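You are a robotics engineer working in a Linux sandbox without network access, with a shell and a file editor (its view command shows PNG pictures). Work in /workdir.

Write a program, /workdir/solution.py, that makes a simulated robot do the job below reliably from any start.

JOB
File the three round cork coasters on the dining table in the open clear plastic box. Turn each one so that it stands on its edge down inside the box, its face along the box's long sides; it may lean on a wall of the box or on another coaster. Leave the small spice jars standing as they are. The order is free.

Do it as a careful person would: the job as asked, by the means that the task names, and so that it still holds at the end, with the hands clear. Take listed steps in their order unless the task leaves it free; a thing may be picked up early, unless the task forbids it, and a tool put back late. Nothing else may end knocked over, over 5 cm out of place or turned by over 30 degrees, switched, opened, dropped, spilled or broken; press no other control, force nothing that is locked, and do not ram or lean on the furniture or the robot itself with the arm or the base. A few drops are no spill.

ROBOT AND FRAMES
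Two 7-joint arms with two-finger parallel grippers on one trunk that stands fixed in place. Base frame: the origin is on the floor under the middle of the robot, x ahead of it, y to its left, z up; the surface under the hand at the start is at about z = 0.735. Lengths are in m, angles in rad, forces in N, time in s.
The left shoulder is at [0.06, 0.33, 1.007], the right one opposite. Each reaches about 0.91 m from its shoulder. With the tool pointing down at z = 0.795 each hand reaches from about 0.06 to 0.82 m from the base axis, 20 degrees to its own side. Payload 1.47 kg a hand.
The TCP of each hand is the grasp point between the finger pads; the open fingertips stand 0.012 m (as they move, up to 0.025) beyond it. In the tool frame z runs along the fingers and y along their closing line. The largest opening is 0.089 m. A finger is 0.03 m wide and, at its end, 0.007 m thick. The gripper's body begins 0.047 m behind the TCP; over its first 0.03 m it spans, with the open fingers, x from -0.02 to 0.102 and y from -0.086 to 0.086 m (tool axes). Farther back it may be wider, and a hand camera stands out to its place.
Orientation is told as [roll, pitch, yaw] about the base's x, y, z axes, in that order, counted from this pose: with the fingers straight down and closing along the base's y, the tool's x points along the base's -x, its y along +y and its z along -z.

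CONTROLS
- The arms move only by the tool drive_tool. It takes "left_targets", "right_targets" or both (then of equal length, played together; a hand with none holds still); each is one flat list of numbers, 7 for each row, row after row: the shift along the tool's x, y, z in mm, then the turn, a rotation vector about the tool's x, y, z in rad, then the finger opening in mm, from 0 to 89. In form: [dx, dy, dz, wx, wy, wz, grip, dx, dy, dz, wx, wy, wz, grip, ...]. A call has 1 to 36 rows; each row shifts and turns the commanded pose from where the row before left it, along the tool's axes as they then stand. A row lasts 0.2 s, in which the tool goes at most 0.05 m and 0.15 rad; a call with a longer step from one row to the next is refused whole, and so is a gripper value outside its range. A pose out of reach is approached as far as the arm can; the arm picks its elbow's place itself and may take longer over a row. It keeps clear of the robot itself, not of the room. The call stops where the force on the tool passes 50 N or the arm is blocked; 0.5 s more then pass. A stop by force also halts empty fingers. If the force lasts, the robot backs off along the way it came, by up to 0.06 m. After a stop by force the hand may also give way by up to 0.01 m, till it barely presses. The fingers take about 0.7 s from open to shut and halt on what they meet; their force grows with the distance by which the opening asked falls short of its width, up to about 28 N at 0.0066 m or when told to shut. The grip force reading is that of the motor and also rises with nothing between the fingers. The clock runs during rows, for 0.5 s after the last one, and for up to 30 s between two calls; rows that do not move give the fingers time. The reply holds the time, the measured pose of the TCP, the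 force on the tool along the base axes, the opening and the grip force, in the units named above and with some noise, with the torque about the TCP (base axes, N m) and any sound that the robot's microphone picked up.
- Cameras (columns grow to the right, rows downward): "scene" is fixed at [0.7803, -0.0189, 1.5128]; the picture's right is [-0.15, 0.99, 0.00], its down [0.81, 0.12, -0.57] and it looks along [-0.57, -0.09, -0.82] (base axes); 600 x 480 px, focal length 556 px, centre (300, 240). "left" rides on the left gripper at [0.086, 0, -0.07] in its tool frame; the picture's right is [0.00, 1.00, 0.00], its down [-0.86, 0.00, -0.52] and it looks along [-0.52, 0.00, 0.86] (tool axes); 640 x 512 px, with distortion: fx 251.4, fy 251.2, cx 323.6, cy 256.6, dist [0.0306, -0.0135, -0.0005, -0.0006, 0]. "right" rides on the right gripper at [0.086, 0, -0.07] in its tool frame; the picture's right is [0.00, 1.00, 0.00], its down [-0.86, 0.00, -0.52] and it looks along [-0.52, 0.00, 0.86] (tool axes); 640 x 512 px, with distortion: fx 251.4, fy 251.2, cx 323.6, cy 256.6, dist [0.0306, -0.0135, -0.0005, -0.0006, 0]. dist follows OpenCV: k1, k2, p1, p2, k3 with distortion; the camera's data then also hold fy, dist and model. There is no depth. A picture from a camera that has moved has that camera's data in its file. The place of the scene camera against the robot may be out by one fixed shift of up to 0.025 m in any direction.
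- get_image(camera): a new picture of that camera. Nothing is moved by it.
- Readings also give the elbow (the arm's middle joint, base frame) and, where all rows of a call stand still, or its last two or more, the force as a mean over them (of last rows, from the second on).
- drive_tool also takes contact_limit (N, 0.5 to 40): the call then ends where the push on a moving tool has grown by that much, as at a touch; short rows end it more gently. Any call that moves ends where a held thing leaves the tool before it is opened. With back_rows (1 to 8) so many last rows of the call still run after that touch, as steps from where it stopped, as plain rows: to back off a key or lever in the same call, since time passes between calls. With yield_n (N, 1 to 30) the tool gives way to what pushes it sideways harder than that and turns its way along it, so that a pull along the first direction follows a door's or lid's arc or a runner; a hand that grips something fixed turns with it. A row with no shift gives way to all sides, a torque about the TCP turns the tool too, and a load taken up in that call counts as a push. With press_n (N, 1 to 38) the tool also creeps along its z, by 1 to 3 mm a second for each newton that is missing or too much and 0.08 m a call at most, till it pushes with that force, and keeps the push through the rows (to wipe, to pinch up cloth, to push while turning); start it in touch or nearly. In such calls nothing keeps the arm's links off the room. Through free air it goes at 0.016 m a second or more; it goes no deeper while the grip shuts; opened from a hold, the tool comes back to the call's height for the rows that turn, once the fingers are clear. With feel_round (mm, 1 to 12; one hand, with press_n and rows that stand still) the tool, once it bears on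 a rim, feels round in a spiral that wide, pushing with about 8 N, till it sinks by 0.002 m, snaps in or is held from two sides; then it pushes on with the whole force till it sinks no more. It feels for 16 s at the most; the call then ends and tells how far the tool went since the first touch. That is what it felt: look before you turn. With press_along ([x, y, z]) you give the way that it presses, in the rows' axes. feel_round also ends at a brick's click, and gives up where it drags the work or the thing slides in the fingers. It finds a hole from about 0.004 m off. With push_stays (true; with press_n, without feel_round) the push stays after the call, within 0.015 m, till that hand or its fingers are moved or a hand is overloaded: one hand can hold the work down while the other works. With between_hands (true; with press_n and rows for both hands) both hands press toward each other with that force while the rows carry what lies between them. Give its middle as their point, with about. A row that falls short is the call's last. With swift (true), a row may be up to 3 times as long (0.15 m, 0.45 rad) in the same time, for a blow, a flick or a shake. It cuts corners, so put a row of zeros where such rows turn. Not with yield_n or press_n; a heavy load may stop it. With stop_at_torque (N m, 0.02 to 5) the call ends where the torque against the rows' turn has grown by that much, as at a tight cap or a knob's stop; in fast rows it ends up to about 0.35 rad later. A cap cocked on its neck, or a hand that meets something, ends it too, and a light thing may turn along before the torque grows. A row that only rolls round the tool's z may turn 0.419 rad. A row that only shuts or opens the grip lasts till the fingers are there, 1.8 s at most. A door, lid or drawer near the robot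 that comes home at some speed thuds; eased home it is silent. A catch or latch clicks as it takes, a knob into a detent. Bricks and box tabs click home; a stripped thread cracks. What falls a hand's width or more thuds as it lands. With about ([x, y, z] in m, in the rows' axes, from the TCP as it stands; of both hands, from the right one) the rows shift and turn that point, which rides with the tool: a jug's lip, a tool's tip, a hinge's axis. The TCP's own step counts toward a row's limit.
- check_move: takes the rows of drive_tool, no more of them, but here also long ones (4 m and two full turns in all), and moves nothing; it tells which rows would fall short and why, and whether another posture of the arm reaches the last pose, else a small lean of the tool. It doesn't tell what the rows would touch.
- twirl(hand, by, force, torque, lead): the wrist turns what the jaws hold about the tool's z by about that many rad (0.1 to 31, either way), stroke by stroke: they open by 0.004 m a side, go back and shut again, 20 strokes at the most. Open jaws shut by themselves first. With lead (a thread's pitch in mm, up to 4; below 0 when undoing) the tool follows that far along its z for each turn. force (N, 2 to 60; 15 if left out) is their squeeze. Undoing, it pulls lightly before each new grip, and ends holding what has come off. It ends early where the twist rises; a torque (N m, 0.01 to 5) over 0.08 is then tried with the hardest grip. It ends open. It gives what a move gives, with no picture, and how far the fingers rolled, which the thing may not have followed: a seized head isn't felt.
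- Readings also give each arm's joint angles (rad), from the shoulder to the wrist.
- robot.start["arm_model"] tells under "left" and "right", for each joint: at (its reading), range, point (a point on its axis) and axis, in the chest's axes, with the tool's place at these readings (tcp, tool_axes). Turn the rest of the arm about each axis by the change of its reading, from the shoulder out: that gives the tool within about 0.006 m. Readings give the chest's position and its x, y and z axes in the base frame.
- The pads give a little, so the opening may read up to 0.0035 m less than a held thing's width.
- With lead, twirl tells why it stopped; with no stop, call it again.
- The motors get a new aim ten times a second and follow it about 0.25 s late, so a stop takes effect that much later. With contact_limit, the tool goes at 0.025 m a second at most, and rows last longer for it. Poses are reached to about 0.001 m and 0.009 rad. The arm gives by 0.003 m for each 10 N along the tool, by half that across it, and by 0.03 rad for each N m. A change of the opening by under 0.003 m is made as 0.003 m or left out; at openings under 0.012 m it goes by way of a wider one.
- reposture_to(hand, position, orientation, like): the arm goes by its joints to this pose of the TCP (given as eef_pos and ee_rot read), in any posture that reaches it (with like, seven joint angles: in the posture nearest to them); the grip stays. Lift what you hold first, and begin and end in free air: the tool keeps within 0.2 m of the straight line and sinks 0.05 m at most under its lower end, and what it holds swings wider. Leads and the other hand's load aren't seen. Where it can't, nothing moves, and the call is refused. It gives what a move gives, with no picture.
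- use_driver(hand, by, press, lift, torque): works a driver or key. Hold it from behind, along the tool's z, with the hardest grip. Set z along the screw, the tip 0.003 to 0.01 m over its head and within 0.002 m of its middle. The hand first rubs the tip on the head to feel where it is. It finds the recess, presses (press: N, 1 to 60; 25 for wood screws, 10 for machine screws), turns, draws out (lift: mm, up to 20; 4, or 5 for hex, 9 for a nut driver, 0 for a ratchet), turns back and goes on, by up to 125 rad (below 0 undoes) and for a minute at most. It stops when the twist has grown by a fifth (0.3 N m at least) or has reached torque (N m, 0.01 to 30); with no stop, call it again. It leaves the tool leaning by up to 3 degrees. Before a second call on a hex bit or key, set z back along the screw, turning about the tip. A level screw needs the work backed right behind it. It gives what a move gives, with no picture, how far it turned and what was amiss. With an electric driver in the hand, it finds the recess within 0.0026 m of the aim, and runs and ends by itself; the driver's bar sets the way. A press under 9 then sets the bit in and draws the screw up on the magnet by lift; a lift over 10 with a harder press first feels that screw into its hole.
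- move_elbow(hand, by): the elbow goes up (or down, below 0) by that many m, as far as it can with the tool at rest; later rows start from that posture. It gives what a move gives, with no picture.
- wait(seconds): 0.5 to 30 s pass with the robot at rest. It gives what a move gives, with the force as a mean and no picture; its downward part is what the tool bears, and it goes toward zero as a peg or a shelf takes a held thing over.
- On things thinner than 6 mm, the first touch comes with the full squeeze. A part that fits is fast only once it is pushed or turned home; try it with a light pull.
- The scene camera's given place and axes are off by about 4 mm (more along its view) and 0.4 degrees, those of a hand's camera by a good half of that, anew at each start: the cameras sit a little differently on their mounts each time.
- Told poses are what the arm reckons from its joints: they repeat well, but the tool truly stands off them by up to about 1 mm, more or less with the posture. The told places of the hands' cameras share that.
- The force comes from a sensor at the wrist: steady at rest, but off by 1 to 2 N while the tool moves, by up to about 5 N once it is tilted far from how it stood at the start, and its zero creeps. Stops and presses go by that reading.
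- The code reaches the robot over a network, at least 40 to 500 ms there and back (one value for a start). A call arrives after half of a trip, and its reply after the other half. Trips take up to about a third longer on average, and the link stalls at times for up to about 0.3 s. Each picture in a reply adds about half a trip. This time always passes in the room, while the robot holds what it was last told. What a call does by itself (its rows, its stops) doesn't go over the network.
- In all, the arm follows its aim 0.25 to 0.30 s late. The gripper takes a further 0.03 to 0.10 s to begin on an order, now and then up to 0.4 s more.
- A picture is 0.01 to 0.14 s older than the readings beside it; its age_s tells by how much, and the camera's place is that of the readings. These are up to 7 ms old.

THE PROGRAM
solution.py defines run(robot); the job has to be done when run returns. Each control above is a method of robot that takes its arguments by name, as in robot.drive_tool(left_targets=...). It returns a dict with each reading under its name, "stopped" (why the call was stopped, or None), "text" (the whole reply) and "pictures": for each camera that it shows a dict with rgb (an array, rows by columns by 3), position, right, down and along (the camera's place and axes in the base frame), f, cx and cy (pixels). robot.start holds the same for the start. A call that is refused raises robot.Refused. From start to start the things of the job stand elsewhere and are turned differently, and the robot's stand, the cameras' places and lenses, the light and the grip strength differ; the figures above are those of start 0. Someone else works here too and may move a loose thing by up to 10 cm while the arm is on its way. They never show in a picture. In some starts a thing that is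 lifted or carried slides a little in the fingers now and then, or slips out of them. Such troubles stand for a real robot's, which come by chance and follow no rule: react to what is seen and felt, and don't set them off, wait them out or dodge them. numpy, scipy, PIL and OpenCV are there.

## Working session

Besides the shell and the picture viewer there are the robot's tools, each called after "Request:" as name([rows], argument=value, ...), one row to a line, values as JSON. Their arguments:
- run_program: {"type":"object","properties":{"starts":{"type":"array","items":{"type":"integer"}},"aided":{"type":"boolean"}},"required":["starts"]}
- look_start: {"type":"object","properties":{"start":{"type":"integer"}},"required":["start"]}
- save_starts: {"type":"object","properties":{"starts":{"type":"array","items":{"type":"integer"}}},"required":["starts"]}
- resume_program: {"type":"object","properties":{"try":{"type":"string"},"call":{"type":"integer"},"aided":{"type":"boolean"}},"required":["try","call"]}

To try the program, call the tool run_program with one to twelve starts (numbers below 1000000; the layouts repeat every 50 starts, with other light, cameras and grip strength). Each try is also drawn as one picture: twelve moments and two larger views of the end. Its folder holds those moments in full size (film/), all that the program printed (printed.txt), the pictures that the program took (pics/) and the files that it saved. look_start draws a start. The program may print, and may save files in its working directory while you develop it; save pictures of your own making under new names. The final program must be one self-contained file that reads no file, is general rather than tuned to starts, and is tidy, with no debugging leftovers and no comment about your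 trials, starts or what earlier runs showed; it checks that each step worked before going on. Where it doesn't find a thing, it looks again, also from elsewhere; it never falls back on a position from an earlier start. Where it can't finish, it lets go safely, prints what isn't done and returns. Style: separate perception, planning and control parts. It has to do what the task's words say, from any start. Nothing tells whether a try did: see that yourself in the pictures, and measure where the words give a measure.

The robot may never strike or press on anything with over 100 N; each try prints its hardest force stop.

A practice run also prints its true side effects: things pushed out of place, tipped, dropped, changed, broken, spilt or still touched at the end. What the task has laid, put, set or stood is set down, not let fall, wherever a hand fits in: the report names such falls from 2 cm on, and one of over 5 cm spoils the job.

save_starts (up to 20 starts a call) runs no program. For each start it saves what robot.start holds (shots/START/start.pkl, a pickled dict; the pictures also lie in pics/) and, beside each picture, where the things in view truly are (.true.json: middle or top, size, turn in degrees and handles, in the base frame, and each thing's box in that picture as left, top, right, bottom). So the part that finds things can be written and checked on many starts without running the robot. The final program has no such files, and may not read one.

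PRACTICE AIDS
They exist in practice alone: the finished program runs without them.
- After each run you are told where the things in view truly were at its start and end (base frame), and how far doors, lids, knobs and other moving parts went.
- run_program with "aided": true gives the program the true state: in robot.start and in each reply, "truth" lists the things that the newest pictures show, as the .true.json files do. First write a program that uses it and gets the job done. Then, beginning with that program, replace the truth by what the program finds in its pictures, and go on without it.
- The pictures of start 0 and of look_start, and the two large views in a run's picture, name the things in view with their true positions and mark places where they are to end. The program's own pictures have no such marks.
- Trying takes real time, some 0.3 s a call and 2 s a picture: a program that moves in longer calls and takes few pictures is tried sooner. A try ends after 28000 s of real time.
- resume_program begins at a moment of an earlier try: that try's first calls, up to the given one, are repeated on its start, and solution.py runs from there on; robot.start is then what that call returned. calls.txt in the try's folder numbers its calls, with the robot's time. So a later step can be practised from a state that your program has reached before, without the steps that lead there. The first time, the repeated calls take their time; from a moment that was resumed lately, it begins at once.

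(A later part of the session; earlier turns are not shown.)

```bash
cd /workdir; ls; wc -l src/*.py dev/*.py; cat dev/build.sh; cat src/a_head.py src/d_control.py
```

```text
dev
pics
runs
shots
solution.py
src
start0
   114 src/a_head.py
   290 src/b_see.py
   380 src/c_plan.py
    91 src/d_control.py
   226 src/e_job.py
    87 dev/aided_job.py
   146 dev/b_see_v1.py
    42 dev/base.py
   276 dev/c_plan_v1.py
    29 dev/cache.py
     7 dev/cam.py
    38 dev/data.py
    20 dev/e.py
    14 dev/exp1.py
    45 dev/exp2.py
    18 dev/exp_place.py
     6 dev/feat.py
    16 dev/hist.py
    27 dev/kin.py
    12 dev/lm.py
    33 dev/logger.py
    14 dev/mont.py
     7 dev/ov2.py
    13 dev/overview.py
    30 dev/plan_test.py
    12 dev/sets.py
    17 dev/t1.py
    12 dev/t10.py
    37 dev/t11.py
    24 dev/t12.py
     7 dev/t13.py
    10 dev/t2.py
    17 dev/t3.py
    23 dev/t4.py
    22 dev/t5.py
    15 dev/t6.py
    13 dev/t7.py
    10 dev/t8.py
    18 dev/t9.py
    25 dev/wrap.py
  2243 total
#!/bin/bash
cd /workdir
if [ "$1" = final ]; then cat src/a_head.py src/b_see.py src/c_plan.py src/d_control.py src/e_job.py > solution.py
else (cat src/a_head.py src/b_see.py src/c_plan.py src/d_control.py src/e_job.py dev/logger.py; echo "INJECT='''"; [ -n "$1" ] && cat "$1"; echo "'''"; cat dev/wrap.py) > solution.py; fi
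python -m pyflakes solution.py 2>/dev/null; python -c "import ast;ast.parse(open('/workdir/solution.py').read())"; wc -l solution.py
"""File the cork coasters that lie on the spice jars upright in the clear box.

Each coaster is pinched by its faces where it overhangs its jar, turned upright, stood on the
floor of the box by touch and left leaning on a long wall or on the coaster before it.
Lengths are in metres, angles in radians, places in the robot's base frame.
"""
import itertools
from collections import namedtuple

import cv2
import numpy as np
from scipy.ndimage import map_coordinates
from scipy.optimize import linear_sum_assignment, minimize
from scipy.spatial.transform import Rotation

# ======================================================================================
# The things, the hand and shared geometry
# ======================================================================================

TABLE = 0.735
COASTERS = 3
COASTER_RADIUS, COASTER_THICKNESS = 0.047, 0.006
JAR_RADIUS, JAR_TOP = 0.023, TABLE + 0.096
BOX_HALF = np.array([0.081, 0.045])
BOX_FLOOR, BOX_RIM = TABLE + 0.004, TABLE + 0.061
WALLS = (1, -1)                                    # the box's long walls, along its short axis
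WALL_LEAN, WALL_OFFSET = np.radians(7), 0.035      # of a coaster that stands against a long wall

HANDS = ("left", "right")
SIDE = {"left": 1, "right": -1}
FULL_OPENING = 0.089
TOOL_DOWN = np.diag([-1.0, 1.0, -1.0])
CAMERA_PLACE = np.array([0.086, 0.0, -0.07])
CAMERA_PITCH = np.radians(31)
UP = np.array([0.0, 0.0, 1.0])

Pose = namedtuple("Pose", "p R")
Disc = namedtuple("Disc", "centre normal")


def unit(v):
    v = np.asarray(v, float)
    return v / np.maximum(np.linalg.norm(v, axis=-1, keepdims=True), 1e-12)


def heading(angle):
    return np.array([np.cos(angle), np.sin(angle), 0.0])


def turn(rotvec):
    return Rotation.from_rotvec(rotvec).as_matrix()


def frame(z, y):
    """Tool axes with the fingers along z and their closing line as near to y as can be."""
    z = unit(z)
    y = unit(y - z * np.dot(y, z))
    return np.column_stack([np.cross(y, z), y, z])


def shifted(pose, by):
    return Pose(pose.p + by, pose.R)


def plane_axes(normal):
    """Two axes of the plane with this normal; the second one points up the slope."""
    level = np.cross(UP, normal)
    level = unit(level) if np.linalg.norm(level) > 1e-6 else heading(0)
    return level, np.cross(normal, level)


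def slope(disc):
    """Angle of the disc against the table: 0 lying, pi/2 standing."""
    return np.arccos(min(1.0, abs(disc.normal[2])))


def flat_distance(a, b):
    return np.linalg.norm((np.asarray(a) - b)[..., :2], axis=-1)


class Box(namedtuple("Box", "x y yaw")):
    """The box's place on the table; its own axes are long, short and up."""

    @property
    def centre(self):
        return np.array([self.x, self.y, 0.0])

    @property
    def axes(self):
        return turn(UP * self.yaw)

    def to_base(self, points):
        return np.asarray(points) @ self.axes.T + self.centre

    def to_own(self, points):
        return (np.asarray(points) - self.centre) @ self.axes


class Stand(namedtuple("Stand", "wall lean along offset twist")):
    """How a coaster stands in the box: the wall it leans to, its lean, its place along the box,
    its distance from the box's middle line at the rim's height, and its turn out of line."""

    @property
    def lane(self):
        """The distance of its foot from the box's middle line."""
        return self.offset - (BOX_RIM - BOX_FLOOR) * np.tan(self.lean)

    def disc(self, box):
        length = heading(box.yaw + self.twist)
        rise = UP * np.cos(self.lean) + self.wall * np.cross(UP, length) * np.sin(self.lean)
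        foot = box.to_base([self.along, self.wall * self.lane, BOX_FLOOR])
        return Disc(foot + rise * COASTER_RADIUS, np.cross(rise, length))


# ======================================================================================
# Control: checked motions of the two hands
# ======================================================================================

Pace = namedtuple("Pace", "shift turn")      # the most per row of 0.2 s
BRISK, CARRY, CAREFUL = Pace(0.048, 0.145), Pace(0.035, 0.13), Pace(0.012, 0.06)
NUDGE, FEEL = Pace(0.004, 0.02), Pace(0.002, 0.02)
MOST_ROWS = 36


class Setback(Exception):
    """A step did not go as planned."""


class Hands:
    def __init__(self, robot):
        self.robot, self.reading = robot, robot.start
        self.opening = {hand: FULL_OPENING for hand in HANDS}

    def pose(self, hand):
        R = Rotation.from_euler("xyz", self.reading[f"{hand}_ee_rot"]).as_matrix() @ TOOL_DOWN
        return Pose(np.array(self.reading[f"{hand}_eef_pos"]), R)

    def joints(self, hand):
        return np.array(self.reading[f"{hand}_joint angles"])

    def holds(self, hand):
        """Whether the shut fingers have something as thick as a coaster between them."""
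        return self.opening[hand] == 0 and self.reading[f"{hand}_width"] > 0.002

    def _drive(self, hand, rows, **limits):
        rows = np.column_stack([rows, np.full(len(rows), 1000 * self.opening[hand])])
        for first in range(0, len(rows), MOST_ROWS):
            targets = {f"{hand}_targets": rows[first:first + MOST_ROWS].ravel().tolist()}
            self.reading = self.robot.drive_tool(**targets, **limits)
            if self.reading["stopped"]:
                break
        return self.reading["stopped"]

    def _rows(self, hand, legs, pace):
        start, rows = self.pose(hand), []
        for leg in legs:
            fine = self._steps(start, glide(start, leg.end, 40, leg.long_way))
            length = np.linalg.norm(fine.reshape(-1, 2, 3), axis=2).sum(axis=0) / [1000 * pace.shift, pace.turn]
            ease = pace is not FEEL
            count = int(length.max() * (1.5 if ease else 1)) + 1
            rows.append(self._steps(start, glide(start, leg.end, count, leg.long_way, ease)))
            start = leg.end
        return np.vstack(rows)

    @staticmethod
    def _steps(start, path):
        p, R = np.vstack([start.p, path.p]), np.concatenate([start.R[None], path.R])
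        back = R[:-1].transpose(0, 2, 1)
        shifts = (back @ np.diff(p, axis=0)[..., None])[..., 0]
        return np.column_stack([1000 * shifts, Rotation.from_matrix(back @ R[1:]).as_rotvec()])

    def follow(self, hand, legs, pace, **limits):
        """Go along the legs and make sure of having arrived."""
        stopped = self._drive(hand, self._rows(hand, legs, pace), **limits)
        pose, goal = self.pose(hand), legs[-1].end
        if stopped:
            raise Setback(f"the {hand} hand was stopped: {stopped}")
        if np.linalg.norm(pose.p - goal.p) > 0.008 or np.linalg.norm(pose.R - goal.R) > 0.07:
            raise Setback(f"the {hand} hand fell short of its goal")

    def move(self, hand, goals, pace, **limits):
        self.follow(hand, [Leg(goal) for goal in goals], pace, **limits)

    def feel_for(self, hand, goal, force=3.0):
        """Creep towards the goal; tell whether something was met on the way."""
        return bool(self._drive(hand, self._rows(hand, [Leg(goal)], FEEL), contact_limit=force))

    def set_opening(self, hand, opening):
        self.opening[hand] = opening
        self._drive(hand, np.zeros((2, 6)))

    def reposture(self, hand, pose, like):
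        """Go to the pose by the joints; tell whether the arm found a way."""
        orientation = Rotation.from_matrix(pose.R @ TOOL_DOWN).as_euler("xyz")
        try:
            self.reading = self.robot.reposture_to(hand=hand, position=pose.p.tolist(),
                                                   orientation=orientation.tolist(), like=like.tolist())
        except self.robot.Refused:
            return False
        return not self.reading["stopped"]

    def picture(self, camera):
        return self.robot.get_image(camera=camera)["pictures"][camera]
```

```bash
cd /workdir; cat src/e_job.py; cat dev/logger.py dev/wrap.py
```

```text
# ======================================================================================
# The job: look, pinch, file, check
# ======================================================================================

MOST_SETBACKS = 8
UPRIGHT = np.radians(20)     # the most that a filed coaster may lean


def same_way_round(box, before):
    """The box looks alike from both ends: give it the yaw that is nearest to its earlier one."""
    return box if before is None else box._replace(yaw=before.yaw + (box.yaw - before.yaw + np.pi / 2) % np.pi - np.pi / 2)


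class Job:
    def __init__(self, robot):
        self.hands = Hands(robot)
        self.arms = {hand: Arm(robot.start, hand) for hand in HANDS}
        self.mounts = {hand: measure_mount(View(robot.start["pictures"][hand], np.zeros(3)), self.hands.pose(hand),
                                           robot.start[f"{hand}_width"]) for hand in HANDS}
        self.box, self.jars = None, []
        self.lying, self.filed = [], []          # coasters on jars and in the box
        self.holder = self.grip = self.wall = None      # the hand that has a coaster, where in it, and for which wall

    def run(self):
        for _ in range(MOST_SETBACKS):
            try:
                self.survey()
                while self.holder or self.lying:
                    if not self.holder:
                        self.pinch_next()
                    self.file_held()
                break
            except Setback as setback:
                print(f"Setback: {setback}.")
                self.withdraw()
        upright = sum(stand.lean < UPRIGHT for stand in self.filed)
        print("All coasters stand in the box." if upright == COASTERS else
              f"Not done: only {upright} of {COASTERS} coasters stand upright in the box.")

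    # ---- what is known

    def look(self, hand):
        return View(self.hands.picture(hand), self.mounts[hand])

    def here(self, hand):
        return Way(0, 0, self.hands.joints(hand), self.hands.pose(hand), [], {})

    def room(self, hand):
        other = HANDS[1 - HANDS.index(hand)]
        centres, radii = self.arms[other].balls(self.hands.joints(other)[None], OPEN_FINGER_BALLS)
        solids = [coaster_solid(disc) for disc in self.lying] + [column(jar, JAR_RADIUS, JAR_TOP) for jar in self.jars]
        solids += [TRUNK, column(self.arms[other].shoulder, 0.08, 1.08)]
        return Room(solids, self.box, self.filed, (centres[0], radii))

    def survey(self):
        """Find the box and every coaster, looking from further places while something is missing."""
        views = []
        for lookout in LOOKOUTS:
            for hand in HANDS:
                self.go_to(hand, station(hand, *lookout))
                views.append(self.look(hand))
                self.park(hand)
            self.lying, box = find_lying(views, JAR_TOP), find_box(views)
            self.jars += [disc.centre for disc in self.lying if all(flat_distance(disc.centre, jar) > 0.01 for jar in self.jars)]
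            if box is None:
                continue
            self.box = same_way_round(box, self.box)
            if len(self.lying) + bool(self.holder) < COASTERS and not self.holder:
                self.inspect_box()
            if len(self.lying) + len(self.filed) + bool(self.holder) >= COASTERS:
                return
        if box is None:
            raise Setback("the box is not to be seen")

    def track_box(self, views):
        """Locate the box in the newest of these close views, with the help of the others if it has not moved."""
        box = fit_box(views[-1:], self.box)
        if box_score(views[-1:], box) < 0.3 or flat_distance(box.centre, self.box.centre) > 0.012:
            box = find_box(views[-1:])
            if box is None:
                raise Setback("the box is not where it was")
        elif flat_distance(box.centre, self.box.centre) < 0.005:
            box = fit_box(views, box)
        self.box = same_way_round(box, self.box)

    def check_box(self, hand, expected):
        view = self.look(hand)
        self.track_box([view])
        self.filed = find_standing(view, self.box, expected)

    def inspect_box(self):
        options = [(way, hand) for hand in HANDS for way in plan_inspection(self.arms[hand], self.here(hand), self.room(hand))]
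        if not options:
            raise Setback("no hand can get over the box")
        way, hand = min(options, key=lambda option: option[0].cost)
        self.hands.follow(hand, way.legs, BRISK)
        self.check_box(hand, self.filed)
        self.park(hand)

    def check_hold(self):
        if not self.hands.holds(self.holder):
            self.holder = None
            raise Setback("the coaster is not in the fingers")

    def look_past_held(self, hand, views, taken):
        """Take one more view of the held coaster, the box and what stands in it."""
        views.append(self.look(hand))
        pose = self.hands.pose(hand)
        self.check_hold()
        grip = fit_held(views[-1], pose, taken)
        self.grip = self.grip if grip is None else grip
        self.track_box(views)
        self.filed = follow_standing(views[-1], self.box, self.filed, held_disc(pose, self.grip))

    # ---- moving about

    def go_to(self, hand, pose):
        arm = self.arms[hand]
        if self.hands.reposture(hand, pose, easy_posture(arm, pose)):
            return
        ways = travel(arm, self.here(hand), [(pose, 0, {})], self.room(hand))
        if not ways:
            raise Setback(f"the {hand} hand finds no free way")
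        self.hands.follow(hand, ways[0].legs, CARRY)

    def park(self, hand):
        self.go_to(hand, station(hand, *PARKING))

    def withdraw(self):
        """Bring both hands up and out of the way, whatever they were at."""
        for hand in HANDS:
            try:
                pose = self.hands.pose(hand)
                if pose.p[2] < TRAVEL_HEIGHT:
                    if hand != self.holder:
                        self.hands.set_opening(hand, max(self.hands.opening[hand], RELEASE_OPENING))
                        pose = shifted(pose, -pose.R[:, 2] * STAND_OFF)
                    self.hands.move(hand, [pose, shifted(pose, UP * (TRAVEL_HEIGHT - pose.p[2]))], CAREFUL)
                self.park(hand)
            except Setback as setback:
                print(f"Setback: {setback}.")
        if self.holder and not self.hands.holds(self.holder):
            self.holder = None

    # ---- the steps for one coaster

    def pinch_next(self):
        way = plan_next(self.arms, {hand: self.here(hand) for hand in HANDS}, {hand: self.room(hand) for hand in HANDS}, self.lying)
        if way is None:
            raise Setback("no hand can bring a coaster to the box")
        hand, planned, grip, R = (way.details[key] for key in ("hand", "disc", "grip", "pinch"))
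        self.hands.set_opening(hand, PINCH_OPENING)
        self.hands.follow(hand, way.legs[:-5], BRISK)

        view = self.look(hand)
        disc = fit_lying(view, planned.centre)
        if cork_score(view, disc) < 0.6 or np.linalg.norm(disc.centre - planned.centre) > 0.015:
            raise Setback("the coaster is not where it was")
        disc = Disc(np.append(disc.centre[:2], planned.centre[2]), UP)
        _, beside, at = pinch_poses(disc, R, grip)
        self.hands.move(hand, [beside], CARRY)
        if self.look(hand).cork.contrast(disc_body(disc))[0] < 0.2:
            raise Setback("the coaster is not before the fingers")
        self.hands.move(hand, [at], CAREFUL, contact_limit=5)
        self.hands.set_opening(hand, 0)
        self.holder, self.grip, self.wall = hand, grip, way.details["slot"].wall
        self.check_hold()
        self.lying = [other for other in self.lying if other is not planned]
        self.hands.move(hand, [shifted(at, UP * HOVER)], CARRY)
        self.check_hold()

    def carry_to_box(self, hand, taken):
        """Bring the held coaster over its slot, anew if the box or the coaster turns out to have moved."""
        for _ in range(4):
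            walls = bare_walls(self.filed) or WALLS
            for choice in ([self.wall] if self.wall in walls else [], walls):
                ways = plan_filing(self.arms[hand], [self.here(hand)], self.room(hand), self.grip, choice)
                if ways:
                    break
            if not ways:
                raise Setback("the coaster cannot be brought over the box")
            slot, views = ways[0].details["slot"], []
            self.hands.follow(hand, ways[0].legs[:1], CARRY)
            self.look_past_held(hand, views, taken)
            over, pose = slot_poses(self.box, slot, self.grip)[0], self.hands.pose(hand)
            if np.linalg.norm(over.p - pose.p) < 0.012 and np.linalg.norm(over.R - pose.R) < 0.2:
                return slot, views
        raise Setback("the hand does not come to rest over the box")

    def file_held(self):
        hand, taken = self.holder, self.grip
        slot, views = self.carry_to_box(hand, taken)
        over, inside, _, _ = slot_poses(self.box, slot, self.grip)
        self.hands.move(hand, [shifted(over, (inside.p - over.p) * 0.65)], CAREFUL)
        self.look_past_held(hand, views, taken)

        free = free_slot(self.box, self.filed, slot.wall)
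        slot = slot._replace(lane=free.lane, behind=free.behind)
        over, inside, low, at = slot_poses(self.box, slot, self.grip)
        self.hands.move(hand, [inside, low], CAREFUL, contact_limit=5)
        self.check_hold()
        short = release_height(at, slot.behind)
        self.hands.feel_for(hand, shifted(at, unit(low.p - at.p) * (short if short else -0.005)))
        self.let_go(hand, slot)

        self.hands.move(hand, [shifted(over, -slot.wall * self.box.axes[:, 1] * 0.015)], CARRY)
        count = len(self.filed)
        offset = slot.lane + (BOX_RIM - BOX_FLOOR) * np.tan(WALL_LEAN)
        self.check_box(hand, [Stand(slot.wall, WALL_LEAN, slot.along, offset, 0)] + self.filed)
        self.park(hand)
        if len(self.filed) <= count:
            raise Setback("the coaster does not show in the box")

    def let_go(self, hand, slot):
        """Open and draw back; a coaster that is held leaning away from its wall is first tipped towards it."""
        tipping = slot.lean < TIPPING_LEAN
        self.hands.set_opening(hand, TIPPING_OPENING if tipping else RELEASE_OPENING)
        self.holder, pose = None, self.hands.pose(hand)
        if tipping:
            pose = tipping_pose(self.box, slot, pose)
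            self.hands.move(hand, [pose], NUDGE)
        self.hands.move(hand, [shifted(pose, UP * 0.04 if tipping else -pose.R[:, 2] * 0.035)], CAREFUL)


def run(robot):
    Job(robot).run()
import pickle, time
class LogRobot:
    """Development wrapper: records every call with readings, pictures and truth."""
    def __init__(s,robot):
        s.r=robot; s.start=robot.start; s.Refused=robot.Refused; s.log=[('start',{},robot.start,'start')]; s.tag=''; s.truth={}; s.last=robot.start; s.out=open('trace.txt','w')
        s.note(robot.start)
    def note(s,r):
        if r.get('truth'): s.true=r['truth']
    def say(s,*a): print(*a,file=s.out); s.out.flush()
    def __getattr__(s,n):
        f=getattr(s.r,n)
        def g(**k):
            import inspect
            tag='/'.join(fr.function for fr in inspect.stack(0)[1:6][::-1] if not fr.function.startswith(('_','<')))
            try: r=f(**k)
            except s.Refused as e:
                s.say(len(s.log),n,tag,'REFUSED',e,k if n!='drive_tool' else ''); raise
            s.log.append((n,k,r,tag)); s.note(r)
            if 'clock' in r:
                s.last=r; h=k.get('hand') or ('left' if 'left_targets' in k else 'right')
                s.say(len(s.log)-1,n,tag,h,'t',r['clock'],'STOP '+str(r['stopped']) if r['stopped'] else '',r[h+'_eef_pos'],r[h+'_joint angles'],'F',r[h+'_contact_force'],'w',r[h+'_width'],[l for l in r['text'].split('\n') if 'sound' in l or 'heard' in l] or '')
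            else: s.say(len(s.log)-1,n,tag,k.get('camera',''))
            if r.get('truth'):
                cur=sorted((t['name'][:4],t['centre'],t['yaw'],t['tilt']) for t in r['truth'] if 'centre' in t and t['name'] in('cork coaster','food box'))
                if n=='get_image': s.say('      true',cur)
            return r
        return g
    def dump(s):
        out=[]
        for n,k,r,tag in s.log:
            r=dict(r); r['pictures']={c:{**p,'rgb':cv2.imencode('.png',p['rgb'][...,::-1])[1]} for c,p in (r.get('pictures') or {}).items()}
            out.append((n,k,r,tag))
        pickle.dump(out,open('log.pkl','wb'))


def run(robot):
    r=LogRobot(robot); job=Job(r); r.job=job
    def true(name): return [t for t in getattr(r,'true',[]) if t['name']==name and 'centre' in t]
    def hook(name,after):
        f=getattr(job,name)
        def g(*a,**k):
            out=f(*a,**k); after(*a); return out
        setattr(job,name,g)
    def boxerr():
        b=true('food box')
        if not b: return ''
        b=Box(*b[0]['centre'][:2],np.radians(b[0]['yaw'])); e=same_way_round(job.box,b)
        return 'box err %.0f %.0f %.1f'%(*b.to_own(e.centre)[:2]*1000,np.degrees(e.yaw-b.yaw))
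    hook('survey',lambda: r.say('# survey',boxerr(),[d.centre.round(3) for d in job.lying],job.mounts))
    hook('look_past_held',lambda *a: r.say('# held',(job.grip*1000).round(),boxerr(),np.round(job.filed,3).tolist()))
    hook('let_go',lambda h,s: (r.say('# slot',s[:3],np.degrees(s[4:6])),r.notes.append('%s(%.0f,%.0f)l%.0f'%(h[0],job.grip[0]*1000,job.grip[2]*1000,np.degrees(s.lean)))))
    hook('check_box',lambda *a: r.say('# check',boxerr(),np.round(job.filed,3).tolist()))
    r.notes=[]
    try:
        exec(INJECT)
        job.run(); r.wait(seconds=15); r.get_image(camera='scene')
        print(*r.notes,'seen',[round(np.degrees(s.lean)) for s in job.filed],'t',r.last['clock'])
    finally: r.dump()
```

```bash
cd /workdir; cat src/c_plan.py
```

```text
# ======================================================================================
# Planning: the arms' kinematics, what they could touch, and the choice of ways
# ======================================================================================

PINCH_OPENING, RELEASE_OPENING, TIPPING_OPENING = 0.024, 0.013, 0.020
FINGER_TIP, FINGER_WIDTH = 0.025, 0.030
# The middle of a pinched coaster in the hand's axes. One that is to stand against another is taken
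# by its shoulder, so that the fingers stay outside the other's outline and cannot tip it.
MIDDLE_GRIP = np.array([0.0, 0.0, 0.050])
SHOULDER_GRIPS = np.array([[0.031, 0, 0.046], [-0.031, 0, 0.046], [0.014, 0, 0.054], [-0.014, 0, 0.054]])
STAND_OFF = 0.045            # way in from beside a coaster
HOVER = 0.115                # height over a grasp at which the hand travels
TRAVEL_HEIGHT = JAR_TOP + HOVER
ENTRY = 0.125                # height of a coaster's foot over the box's floor before it goes in
LAST_DROP = 0.018            # the part of the way down that is felt
TIPPING_LEAN = np.radians(5)                 # a coaster let go at this lean comes to rest on its wall
LANE_PITCH = COASTER_THICKNESS + 0.001
WALL_SHIFT, NEXT_SHIFT = 0.011, 0.016        # stagger along the box
CLEARANCE, COMFORT = 0.008, 0.04
GOOD_ENOUGH = 2.0            # the cost of a way that ends the search for a better one

# Balls (x, y, z, radius) that cover the hand in its own axes, with nearly shut fingers.
HAND_BALLS = np.array(
    [(x, y, 0.012, 0.012) for x in (-0.007, 0.007) for y in (-0.008, 0.008)]
    + [(0, s * y, z, r) for s in (-1, 1) for y, z, r in
       ((0.018, -0.018, 0.020), (0.042, -0.048, 0.022), (0.025, -0.074, 0.034), (0.022, -0.112, 0.040))]
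    + [(-0.040, 0, -0.092, 0.032), (0.055, 0, -0.100, 0.020), (0.088, 0, -0.076, 0.028),
       (0, 0, -0.158, 0.062), (0, 0, -0.205, 0.048), (0, 0, -0.252, 0.052)])
OPEN_FINGER_BALLS = np.array([(0, s * y, z, r) for s in (-1, 1) for y, z, r in
                              ((0.049, 0.0, 0.016), (0.060, -0.030, 0.022), (0.068, -0.060, 0.022))])

Cylinder = namedtuple("Cylinder", "centre axis radius half_height")


def coaster_solid(disc):
    return Cylinder(disc.centre, disc.normal, COASTER_RADIUS, COASTER_THICKNESS / 2)


def column(place, radius, top):
    return Cylinder(np.array([place[0], place[1], (top + TABLE) / 2]), UP, radius, (top - TABLE) / 2)


TRUNK = column([-0.03, 0], 0.04, 1.6)


def held_balls(grip):
    """Balls round the rim of a pinched coaster whose middle is at grip in the hand's axes."""
    angles = np.linspace(0, 2 * np.pi, 16, endpoint=False)
    ring = (COASTER_RADIUS - 0.005) * np.column_stack([np.cos(angles), 0 * angles, np.sin(angles)])
    return np.column_stack([ring + grip, np.full(len(ring), 0.006)])


class Arm:
    """Kinematics of one arm; every method works on many postures at once."""

    def __init__(self, start, hand):
        model = start["arm_model"][hand]
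        chest, chest_axes = np.array(start["chest position"]), np.array(start["chest axes"])
        self.rest, self.limits = np.array(model["at"]), np.array(model["range"])
        self.points = np.array(model["point"]) @ chest_axes + chest
        self.axes = unit(np.array(model["axis"]) @ chest_axes)
        tool_axes = Rotation.from_matrix((np.array(model["tool_axes"]) @ chest_axes).T).as_matrix()
        self.tool = Pose(np.array(model["tcp"]) @ chest_axes + chest, tool_axes)
        self.shoulder = self.points[0]
        self.cross = np.array([np.cross(np.eye(3), axis) for axis in self.axes])

    def chain(self, q):
        """A point on each joint's axis, the axes, and the tool's pose."""
        change = (q - self.rest)[..., None, None]
        joints = np.eye(3) + np.sin(change) * self.cross + (1 - np.cos(change)) * (self.cross @ self.cross)
        R, shift = np.tile(np.eye(3), (len(q), 1, 1)), np.zeros((len(q), 3))
        points, axes = np.zeros((2, len(q), 7, 3))
        for i in range(7):
            points[:, i], axes[:, i] = R @ self.points[i] + shift, R @ self.axes[i]
            R = R @ joints[:, i]
            shift = points[:, i] - R @ self.points[i]
        return points, axes, Pose(R @ self.tool.p + shift, R @ self.tool.R)

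    def follow(self, q, path):
        """Postures along tool paths, moving the joints as little as possible, as the robot does."""
        postures, reached = [], np.ones(len(q), bool)
        for step in range(path.p.shape[1]):
            before = q
            for _ in range(3):
                points, axes, tool = self.chain(q)
                twist = np.cross(tool.R, path.R[:, step], axis=1).sum(axis=2) / 2
                miss = np.concatenate([path.p[:, step] - tool.p, 0.25 * twist], axis=1)
                Jt = np.concatenate([np.cross(axes, tool.p[:, None] - points), 0.25 * axes], axis=2)
                move = Jt @ np.linalg.solve(Jt.transpose(0, 2, 1) @ Jt + 2e-5 * np.eye(6), miss[..., None])
                q = q + np.clip(move[..., 0], -0.4, 0.4)
            reached &= (np.linalg.norm(miss, axis=1) < 0.002) & (np.abs(q - before).max(axis=1) < 0.55)
            postures.append(q)
        return np.stack(postures, axis=1), reached

    def balls(self, q, load=None):
        """Centres and radii of balls that cover the arm, from the shoulder out to its load."""
        points, axes, tool = self.chain(q)
        shoulder, elbow, wrist, across = points[:, 0], points[:, 3], points[:, 4], axes[:, 5]
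        back = axes[:, 4] * np.sign(np.sum(axes[:, 4] * (elbow - wrist), axis=1, keepdims=True))
        links = [((shoulder + elbow) / 2, 0.075), (elbow, 0.085), (wrist + 0.25 * back, 0.06),
                 (wrist + 0.16 * back, 0.06), (wrist + 0.08 * back, 0.075),
                 (wrist + 0.06 * across, 0.052), (wrist - 0.06 * across, 0.052),
                 ((wrist + tool.p - 0.22 * tool.R[:, :, 2]) / 2, 0.052)]
        own = HAND_BALLS if load is None else np.vstack([HAND_BALLS, load])
        carried = tool.p[:, None] + own[:, :3] @ tool.R.transpose(0, 2, 1)
        centres = np.concatenate([np.stack([c for c, _ in links], axis=1), carried], axis=1)
        return centres, np.concatenate([[r for _, r in links], own[:, 3]])

    def strain(self, q):
        """0 for an easy posture, 1 or more near a joint's end or with the elbow stretched."""
        spare = np.minimum(q - self.limits[:, 0], self.limits[:, 1] - q).min(axis=-1)
        points = self.chain(q)[0]
        span = np.linalg.norm(points[:, 4] - points[:, 0], axis=-1)
        return np.maximum(np.clip((0.35 - spare) / 0.27, 0, None), np.clip((span - 0.61) / 0.033, 0, None))


def solid_distance(excess):
    """Signed distance from a solid, given by how much a point exceeds it in each direction."""
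    return np.linalg.norm(np.maximum(excess, 0), axis=-1) + np.minimum(excess.max(axis=-1), 0)


class Room(namedtuple("Room", "solids box filed other_arm")):
    """What an arm has to keep clear of: cylinders, the box and what stands in it, the other arm and the table."""

    def without(self, disc):
        return self._replace(solids=[s for s in self.solids if np.linalg.norm(s.centre - disc.centre) > 0.01])

    def cleared(self, place):
        """The room without whatever is at this place on the table."""
        return self._replace(solids=[s for s in self.solids if flat_distance(s.centre, place) > 0.03])

    def clearance(self, arm, q, load=None):
        centres, radii = arm.balls(q, load)
        gaps = [centres[..., 2] - TABLE + CLEARANCE]
        for solid in self.solids + [coaster_solid(stand.disc(self.box)) for stand in self.filed]:
            offset = centres - solid.centre
            along = offset @ solid.axis
            across = np.sqrt(np.maximum(np.sum(offset ** 2, axis=-1) - along ** 2, 0))
            gaps.append(solid_distance(np.stack([across - solid.radius, abs(along) - solid.half_height], -1)))
        if self.box is not None:
            gaps.append(solid_distance(abs(self.box.to_own(centres) - UP * TABLE) - [*BOX_HALF, BOX_RIM - TABLE]))
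        gap = (np.min(gaps, axis=0) - radii).min(axis=1)

        others, other_radii = self.other_arm
        apart = np.sum(centres ** 2, -1)[..., None] + np.sum(others ** 2, -1) - 2 * centres @ others.T
        gap = np.minimum(gap, (np.sqrt(abs(apart)) - other_radii - radii[:, None]).min(axis=(1, 2)) - 0.03)
        outer, outer_radii = centres[:, 3:], radii[3:]
        trunk = np.hypot(flat_distance(outer, arm.shoulder), np.maximum(outer[..., 2] - arm.shoulder[2], 0)) - 0.06
        trunk = np.minimum(trunk, np.linalg.norm(outer - arm.shoulder, axis=-1) - 0.10)
        gap = np.minimum(gap, (trunk - outer_radii).min(axis=1))
        upper_arm = np.linalg.norm(centres[:, 8:, None] - centres[:, None, :2], axis=-1) - radii[:2]
        return np.minimum(gap, (upper_arm - radii[8:, None]).min(axis=(1, 2)))


def glide(start, end, steps, long_way=False, ease=False):
    """Tool poses from start to end: straight, swinging the fingers' direction while rolling about it."""
    t = np.linspace(0, 1, steps + 1)[1:]
    if ease:
        t = t - np.sin(2 * np.pi * t) / (4 * np.pi)
    axis = np.cross(start.R[:, 2], end.R[:, 2])
    swing = unit(axis) * np.arctan2(np.linalg.norm(axis), start.R[:, 2] @ end.R[:, 2])
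    rest = (turn(swing) @ start.R).T @ end.R
    roll = np.arctan2(rest[1, 0], rest[0, 0])
    if long_way:
        roll -= 2 * np.pi * np.sign(roll)
    R = turn(t[:, None] * swing) @ start.R @ turn(t[:, None] * UP * roll)
    return Pose(start.p + t[:, None] * (end.p - start.p), R)


# One stretch of a way: where it ends, whether it rolls the long way round, what is near, what is held.
Leg = namedtuple("Leg", "end long_way room load", defaults=(False, None, None))
Way = namedtuple("Way", "cost risk q pose legs details")


def extend(arm, options, steps):
    """Try out options (way so far, further legs, their price, details); return the ways that work, best first."""
    ways = [Way(way.cost + price, 0, way.q, way.pose, way.legs + list(legs), {**way.details, **details})
            for way, legs, price, details in options]
    for index, count in zip(range(-len(steps), 0), steps):
        if not ways:
            break
        paths = [glide(way.pose, way.legs[index].end, count, way.legs[index].long_way) for way in ways]
        start = np.array([way.q for way in ways])
        postures, reached = arm.follow(start, Pose(*map(np.array, zip(*paths))))
        kept = []
        for way, q in itertools.compress(zip(ways, postures), reached):
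            leg = way.legs[index]
            strain = arm.strain(q)
            if strain.max() > max(1, strain[0]) or strain[-1] > 1:
                continue
            gap = leg.room.clearance(arm, q, leg.load)
            if gap.min() < min(CLEARANCE, gap[0]) or gap[-1] < CLEARANCE:
                continue
            travel = np.abs(np.diff(np.vstack([way.q, q]), axis=0)).sum()
            risk = max(way.risk, 0.6 * strain.max() ** 2 + 1.5 * max(0, 1 - gap.min() / COMFORT) ** 2)
            kept.append(way._replace(cost=way.cost + 0.04 * travel + risk - way.risk, risk=risk, q=q[-1], pose=leg.end))
        ways = kept
    return sorted(ways, key=lambda way: way.cost)


def easy_posture(arm, pose):
    """The posture for a tool pose near pointing down that has the elbow up and the joints well off their ends."""
    seeds = np.array([[swing, 0.2, 0, 2.0, 0, 1.0, roll] for swing in (-0.5, 0, 0.5) for roll in (-2, 0, 2)], float)
    paths = [glide(Pose(p, R), pose, 20) for p, R in zip(*arm.chain(seeds)[2])]
    q, reached = arm.follow(seeds, Pose(*map(np.array, zip(*paths))))
    q = q[:, -1]
    return q[np.argmin(abs(q[:, 2]) + abs(q[:, 4]) + 5 * arm.strain(q) + 100 * ~reached)]


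def travel(arm, way, goals, room, load=None):
    """Ways on to any of the goals (pose, price, details), rolling the hand either way round."""
    options = [(way, [Leg(pose, long_way, room, load)], price, details)
               for pose, price, details in goals for long_way in (False, True)]
    return extend(arm, options, [24])


def pinch_poses(disc, R, grip):
    """Over, beside and at a coaster that is taken with the hand's axes R."""
    lifted = disc.normal * np.sign(disc.normal[2]) * 0.001
    at = Pose(disc.centre + lifted - R @ grip, R)
    beside = shifted(at, -R[:, 2] * STAND_OFF)
    return shifted(beside, UP * HOVER), beside, at


def plan_pinch(arm, way, disc, room, grip):
    """Ways to pinch a coaster on its jar and to lift it, from the robot's side, where the table is bare.

    The hand may first swing out sideways: that brings the wrist up, clear of the table.
    """
    near = room.cleared(disc.centre)
    outward = np.arctan2(*(disc.centre - arm.shoulder)[1::-1])
    swung = travel(arm, way, [(pinch_poses(disc, frame(heading(outward + off), sign * UP), grip)[0], 0, {"swing": off, "sign": sign})
                              for off in (-1.0, 1.0) for sign in (1, -1)], room)
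    options = []
    for off in np.radians(np.arange(-110, 111, 5)) - outward:
        starts = [(way, sign, long_way) for sign in (1, -1) for long_way in (False, True)]
        starts += [(w, w.details["sign"], False) for w in swung if 0 < off / w.details["swing"] < 1]
        for start, sign, long_way in starts:
            R = frame(heading(outward + off), sign * UP)
            over, beside, at = pinch_poses(disc, R, grip)
            legs = [Leg(over, long_way, room), Leg(beside, False, near), Leg(at, False, near),
                    Leg(shifted(at, UP * HOVER), False, near, held_balls(grip))]
            options.append((start, legs, 0.3 * off ** 2, {"pinch": R}))
    return extend(arm, options, [24, 5, 3, 4])


# Where a coaster is to stand: the wall it leans to (+1 or -1 along the box's short axis), its foot's
# place along the box and from the box's middle line, and the coasters it leans on; and how the hand
# holds it there: its lean to that wall, the hand's slant in the coaster's plane and its facing.
Slot = namedtuple("Slot", "wall along lane behind lean slant facing")


def slot_poses(box, slot, grip):
    """Hand poses over the box, inside its rim, just over its floor and at the floor."""
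    wall = slot.wall * box.axes[:, 1]
    rise = UP * np.cos(slot.lean) + wall * np.sin(slot.lean)
    normal = np.cross(rise, box.axes[:, 0])
    R = frame(turn(normal * slot.slant) @ -rise, slot.facing * normal)
    foot = box.to_base([slot.along, slot.wall * slot.lane, BOX_FLOOR])
    at = Pose(foot + rise * COASTER_RADIUS - R @ grip, R)
    inward = -wall * 0.010 * (slot.lean > 0)
    return (shifted(at, rise * ENTRY + inward), shifted(at, rise * 0.04 + inward),
            shifted(at, rise * LAST_DROP + inward * 0.3), at)


def free_slot(box, filed, wall):
    """The next free place at this wall, with the hand straight behind the coaster."""
    row = [stand for stand in filed if stand.wall == wall]
    if not row:
        return Slot(wall, wall * WALL_SHIFT, Stand(wall, WALL_LEAN, 0, WALL_OFFSET, 0).lane, [], WALL_LEAN, 0, 1)
    front = min(row, key=lambda stand: stand.lane)
    return Slot(wall, -np.copysign(NEXT_SHIFT, front.along), front.lane - LANE_PITCH, [stand.disc(box) for stand in row],
                max(front.lean - np.radians(2), TIPPING_LEAN), 0, 1)


def fingertips(pose):
    """Points along the ends of the nearly shut fingers."""
    return pose.p + np.linspace(-0.5, 0.5, 7)[:, None] * pose.R[:, 0] * FINGER_WIDTH + pose.R[:, 2] * FINGER_TIP


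def release_height(at, behind):
    """How far short of this pose the hand has to stop for its fingers to clear the rim and these coasters."""
    tips = fingertips(at)
    height = max(0.0, BOX_RIM + 0.003 - tips[:, 2].min())
    for disc in behind:
        across, up = np.array(plane_axes(disc.normal)) @ (tips - disc.centre).T
        outline = np.sqrt(np.maximum((COASTER_RADIUS + 0.002) ** 2 - across ** 2, 0))
        height = max(height, np.max(outline - up))
    return height


def tipping_pose(box, slot, pose):
    """Where the opened hand has to go from this pose for its trailing finger to tip the coaster to its wall."""
    height = fingertips(pose)[:, 2].min() - BOX_FLOOR
    play = (TIPPING_OPENING - COASTER_THICKNESS) / 2
    return shifted(pose, slot.wall * box.axes[:, 1] * (height * (np.tan(TIPPING_LEAN) - np.tan(slot.lean)) + play))


def priced_slots(box, filed, grip, walls):
    """Every way to stand the next coaster, with its price, the cheapest first.

    Far from the robot the hand may lean back from the wall; it then tips the coaster over after letting go.
    """
    slots = []
    for free, back, slant, facing in itertools.product([free_slot(box, filed, wall) for wall in walls],
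                                                       np.radians([0, 7, 14, 21]), np.radians(range(-36, 37, 12)), (1, -1)):
        slot = free._replace(lean=free.lean - back, slant=slant, facing=facing)
        fall = release_height(slot_poses(box, slot, grip)[-1], slot.behind)
        tipping = back * (20 if slot.behind else 2.5)
        slots.append((tipping + 2 * slant ** 2 + (fall / 0.010) ** 2, slot))
    return sorted(slots, key=lambda priced: priced[0])


def plan_filing(arm, ways, room, grip, walls):
    """Ways on from these ways that stand the pinched coaster at one of these walls, best first."""
    load, slots, found = held_balls(grip), priced_slots(room.box, room.filed, grip, walls), []
    outside = room._replace(box=None, filed=[])
    for first in range(0, len(slots), 16):
        if not ways or found and found[0].cost < ways[0].cost + slots[first][0] + 0.6:
            break
        options = []
        for price, slot in slots[first:first + 16]:
            over, _, _, at = slot_poses(room.box, slot, grip)
            for way, long_way in itertools.product(ways, (False, True)):
                legs = [Leg(over, long_way, room, load), Leg(shifted(at, UP * 0.002), False, outside, load)]
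                options.append((way, legs, price, {"slot": slot}))
        found = sorted(found + extend(arm, options, [24, 5]), key=lambda way: way.cost)
    return found


def bare_walls(filed):
    return [wall for wall in WALLS if all(stand.wall != wall for stand in filed)]


def plan_coaster(arms, ways, rooms, disc, walls, grips):
    """The best way to file this coaster at one of these walls, or None; its details tell how."""
    best = None
    for grip in grips:
        for hand in HANDS:
            start = ways[hand]._replace(details={"hand": hand, "disc": disc, "grip": grip})
            pinched = plan_pinch(arms[hand], start, disc, rooms[hand], grip)
            for way in plan_filing(arms[hand], pinched[:4], rooms[hand].without(disc), grip, walls)[:1]:
                if best is None or way.cost < best.cost:
                    best = way
        if best and best.cost < GOOD_ENOUGH:
            break
    return best


def plan_next(arms, ways, rooms, lying):
    """Share out the coasters, one to each bare wall and the rest against those; return the way to begin with."""
    filed = rooms[HANDS[0]].filed
    bare = bare_walls(filed)
    lined = filed + [Stand(wall, WALL_LEAN, wall * WALL_SHIFT, WALL_OFFSET, 0) for wall in bare]
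    later = {hand: room._replace(filed=lined) for hand, room in rooms.items()}
    options = [[plan_coaster(arms, ways, rooms, disc, [wall], [MIDDLE_GRIP]) for wall in bare]
               + [plan_coaster(arms, ways, later, disc, WALLS, SHOULDER_GRIPS)] for disc in lying]
    costs = np.array([[way.cost if way else 100 for way in row] for row in options])
    places = list(range(len(bare))) + [len(bare)] * max(len(lying) - len(bare), 0)
    shared = [options[row][places[col]] for row, col in zip(*linear_sum_assignment(costs[:, places] ** 2))]
    due = [way for way in shared if way and bool(way.details["slot"].behind) != bool(bare)]
    return max(due, key=lambda way: way.cost, default=None)


def plan_inspection(arm, way, room):
    """Ways to a pose from which the hand's camera looks down into the box."""
    slots = [Slot(1, 0, 0, [], lean, slant, facing) for lean in (0, 0.2, -0.2) for slant in (0, 0.35, -0.35) for facing in (1, -1)]
    return travel(arm, way, [(slot_poses(room.box, slot, MIDDLE_GRIP)[0], 3 * slot.lean ** 2 + slot.slant ** 2, {}) for slot in slots], room)


def station(hand, place, tilt):
    """A pose high over the table, place being mirrored for the right hand, whose camera looks down and inwards."""
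    side = SIDE[hand]
    return Pose(np.multiply(place, [1, side, 1]), turn([-side * tilt, 0, 0]) @ turn(-side * UP * np.pi / 2) @ TOOL_DOWN)


PARKING = ((0.42, 0.42, 1.06), 0.3)
LOOKOUTS = [((0.50, 0.15, 1.07), 0.08), ((0.62, 0.30, 1.02), 0.0), ((0.40, 0.40, 1.07), -0.1)]
```

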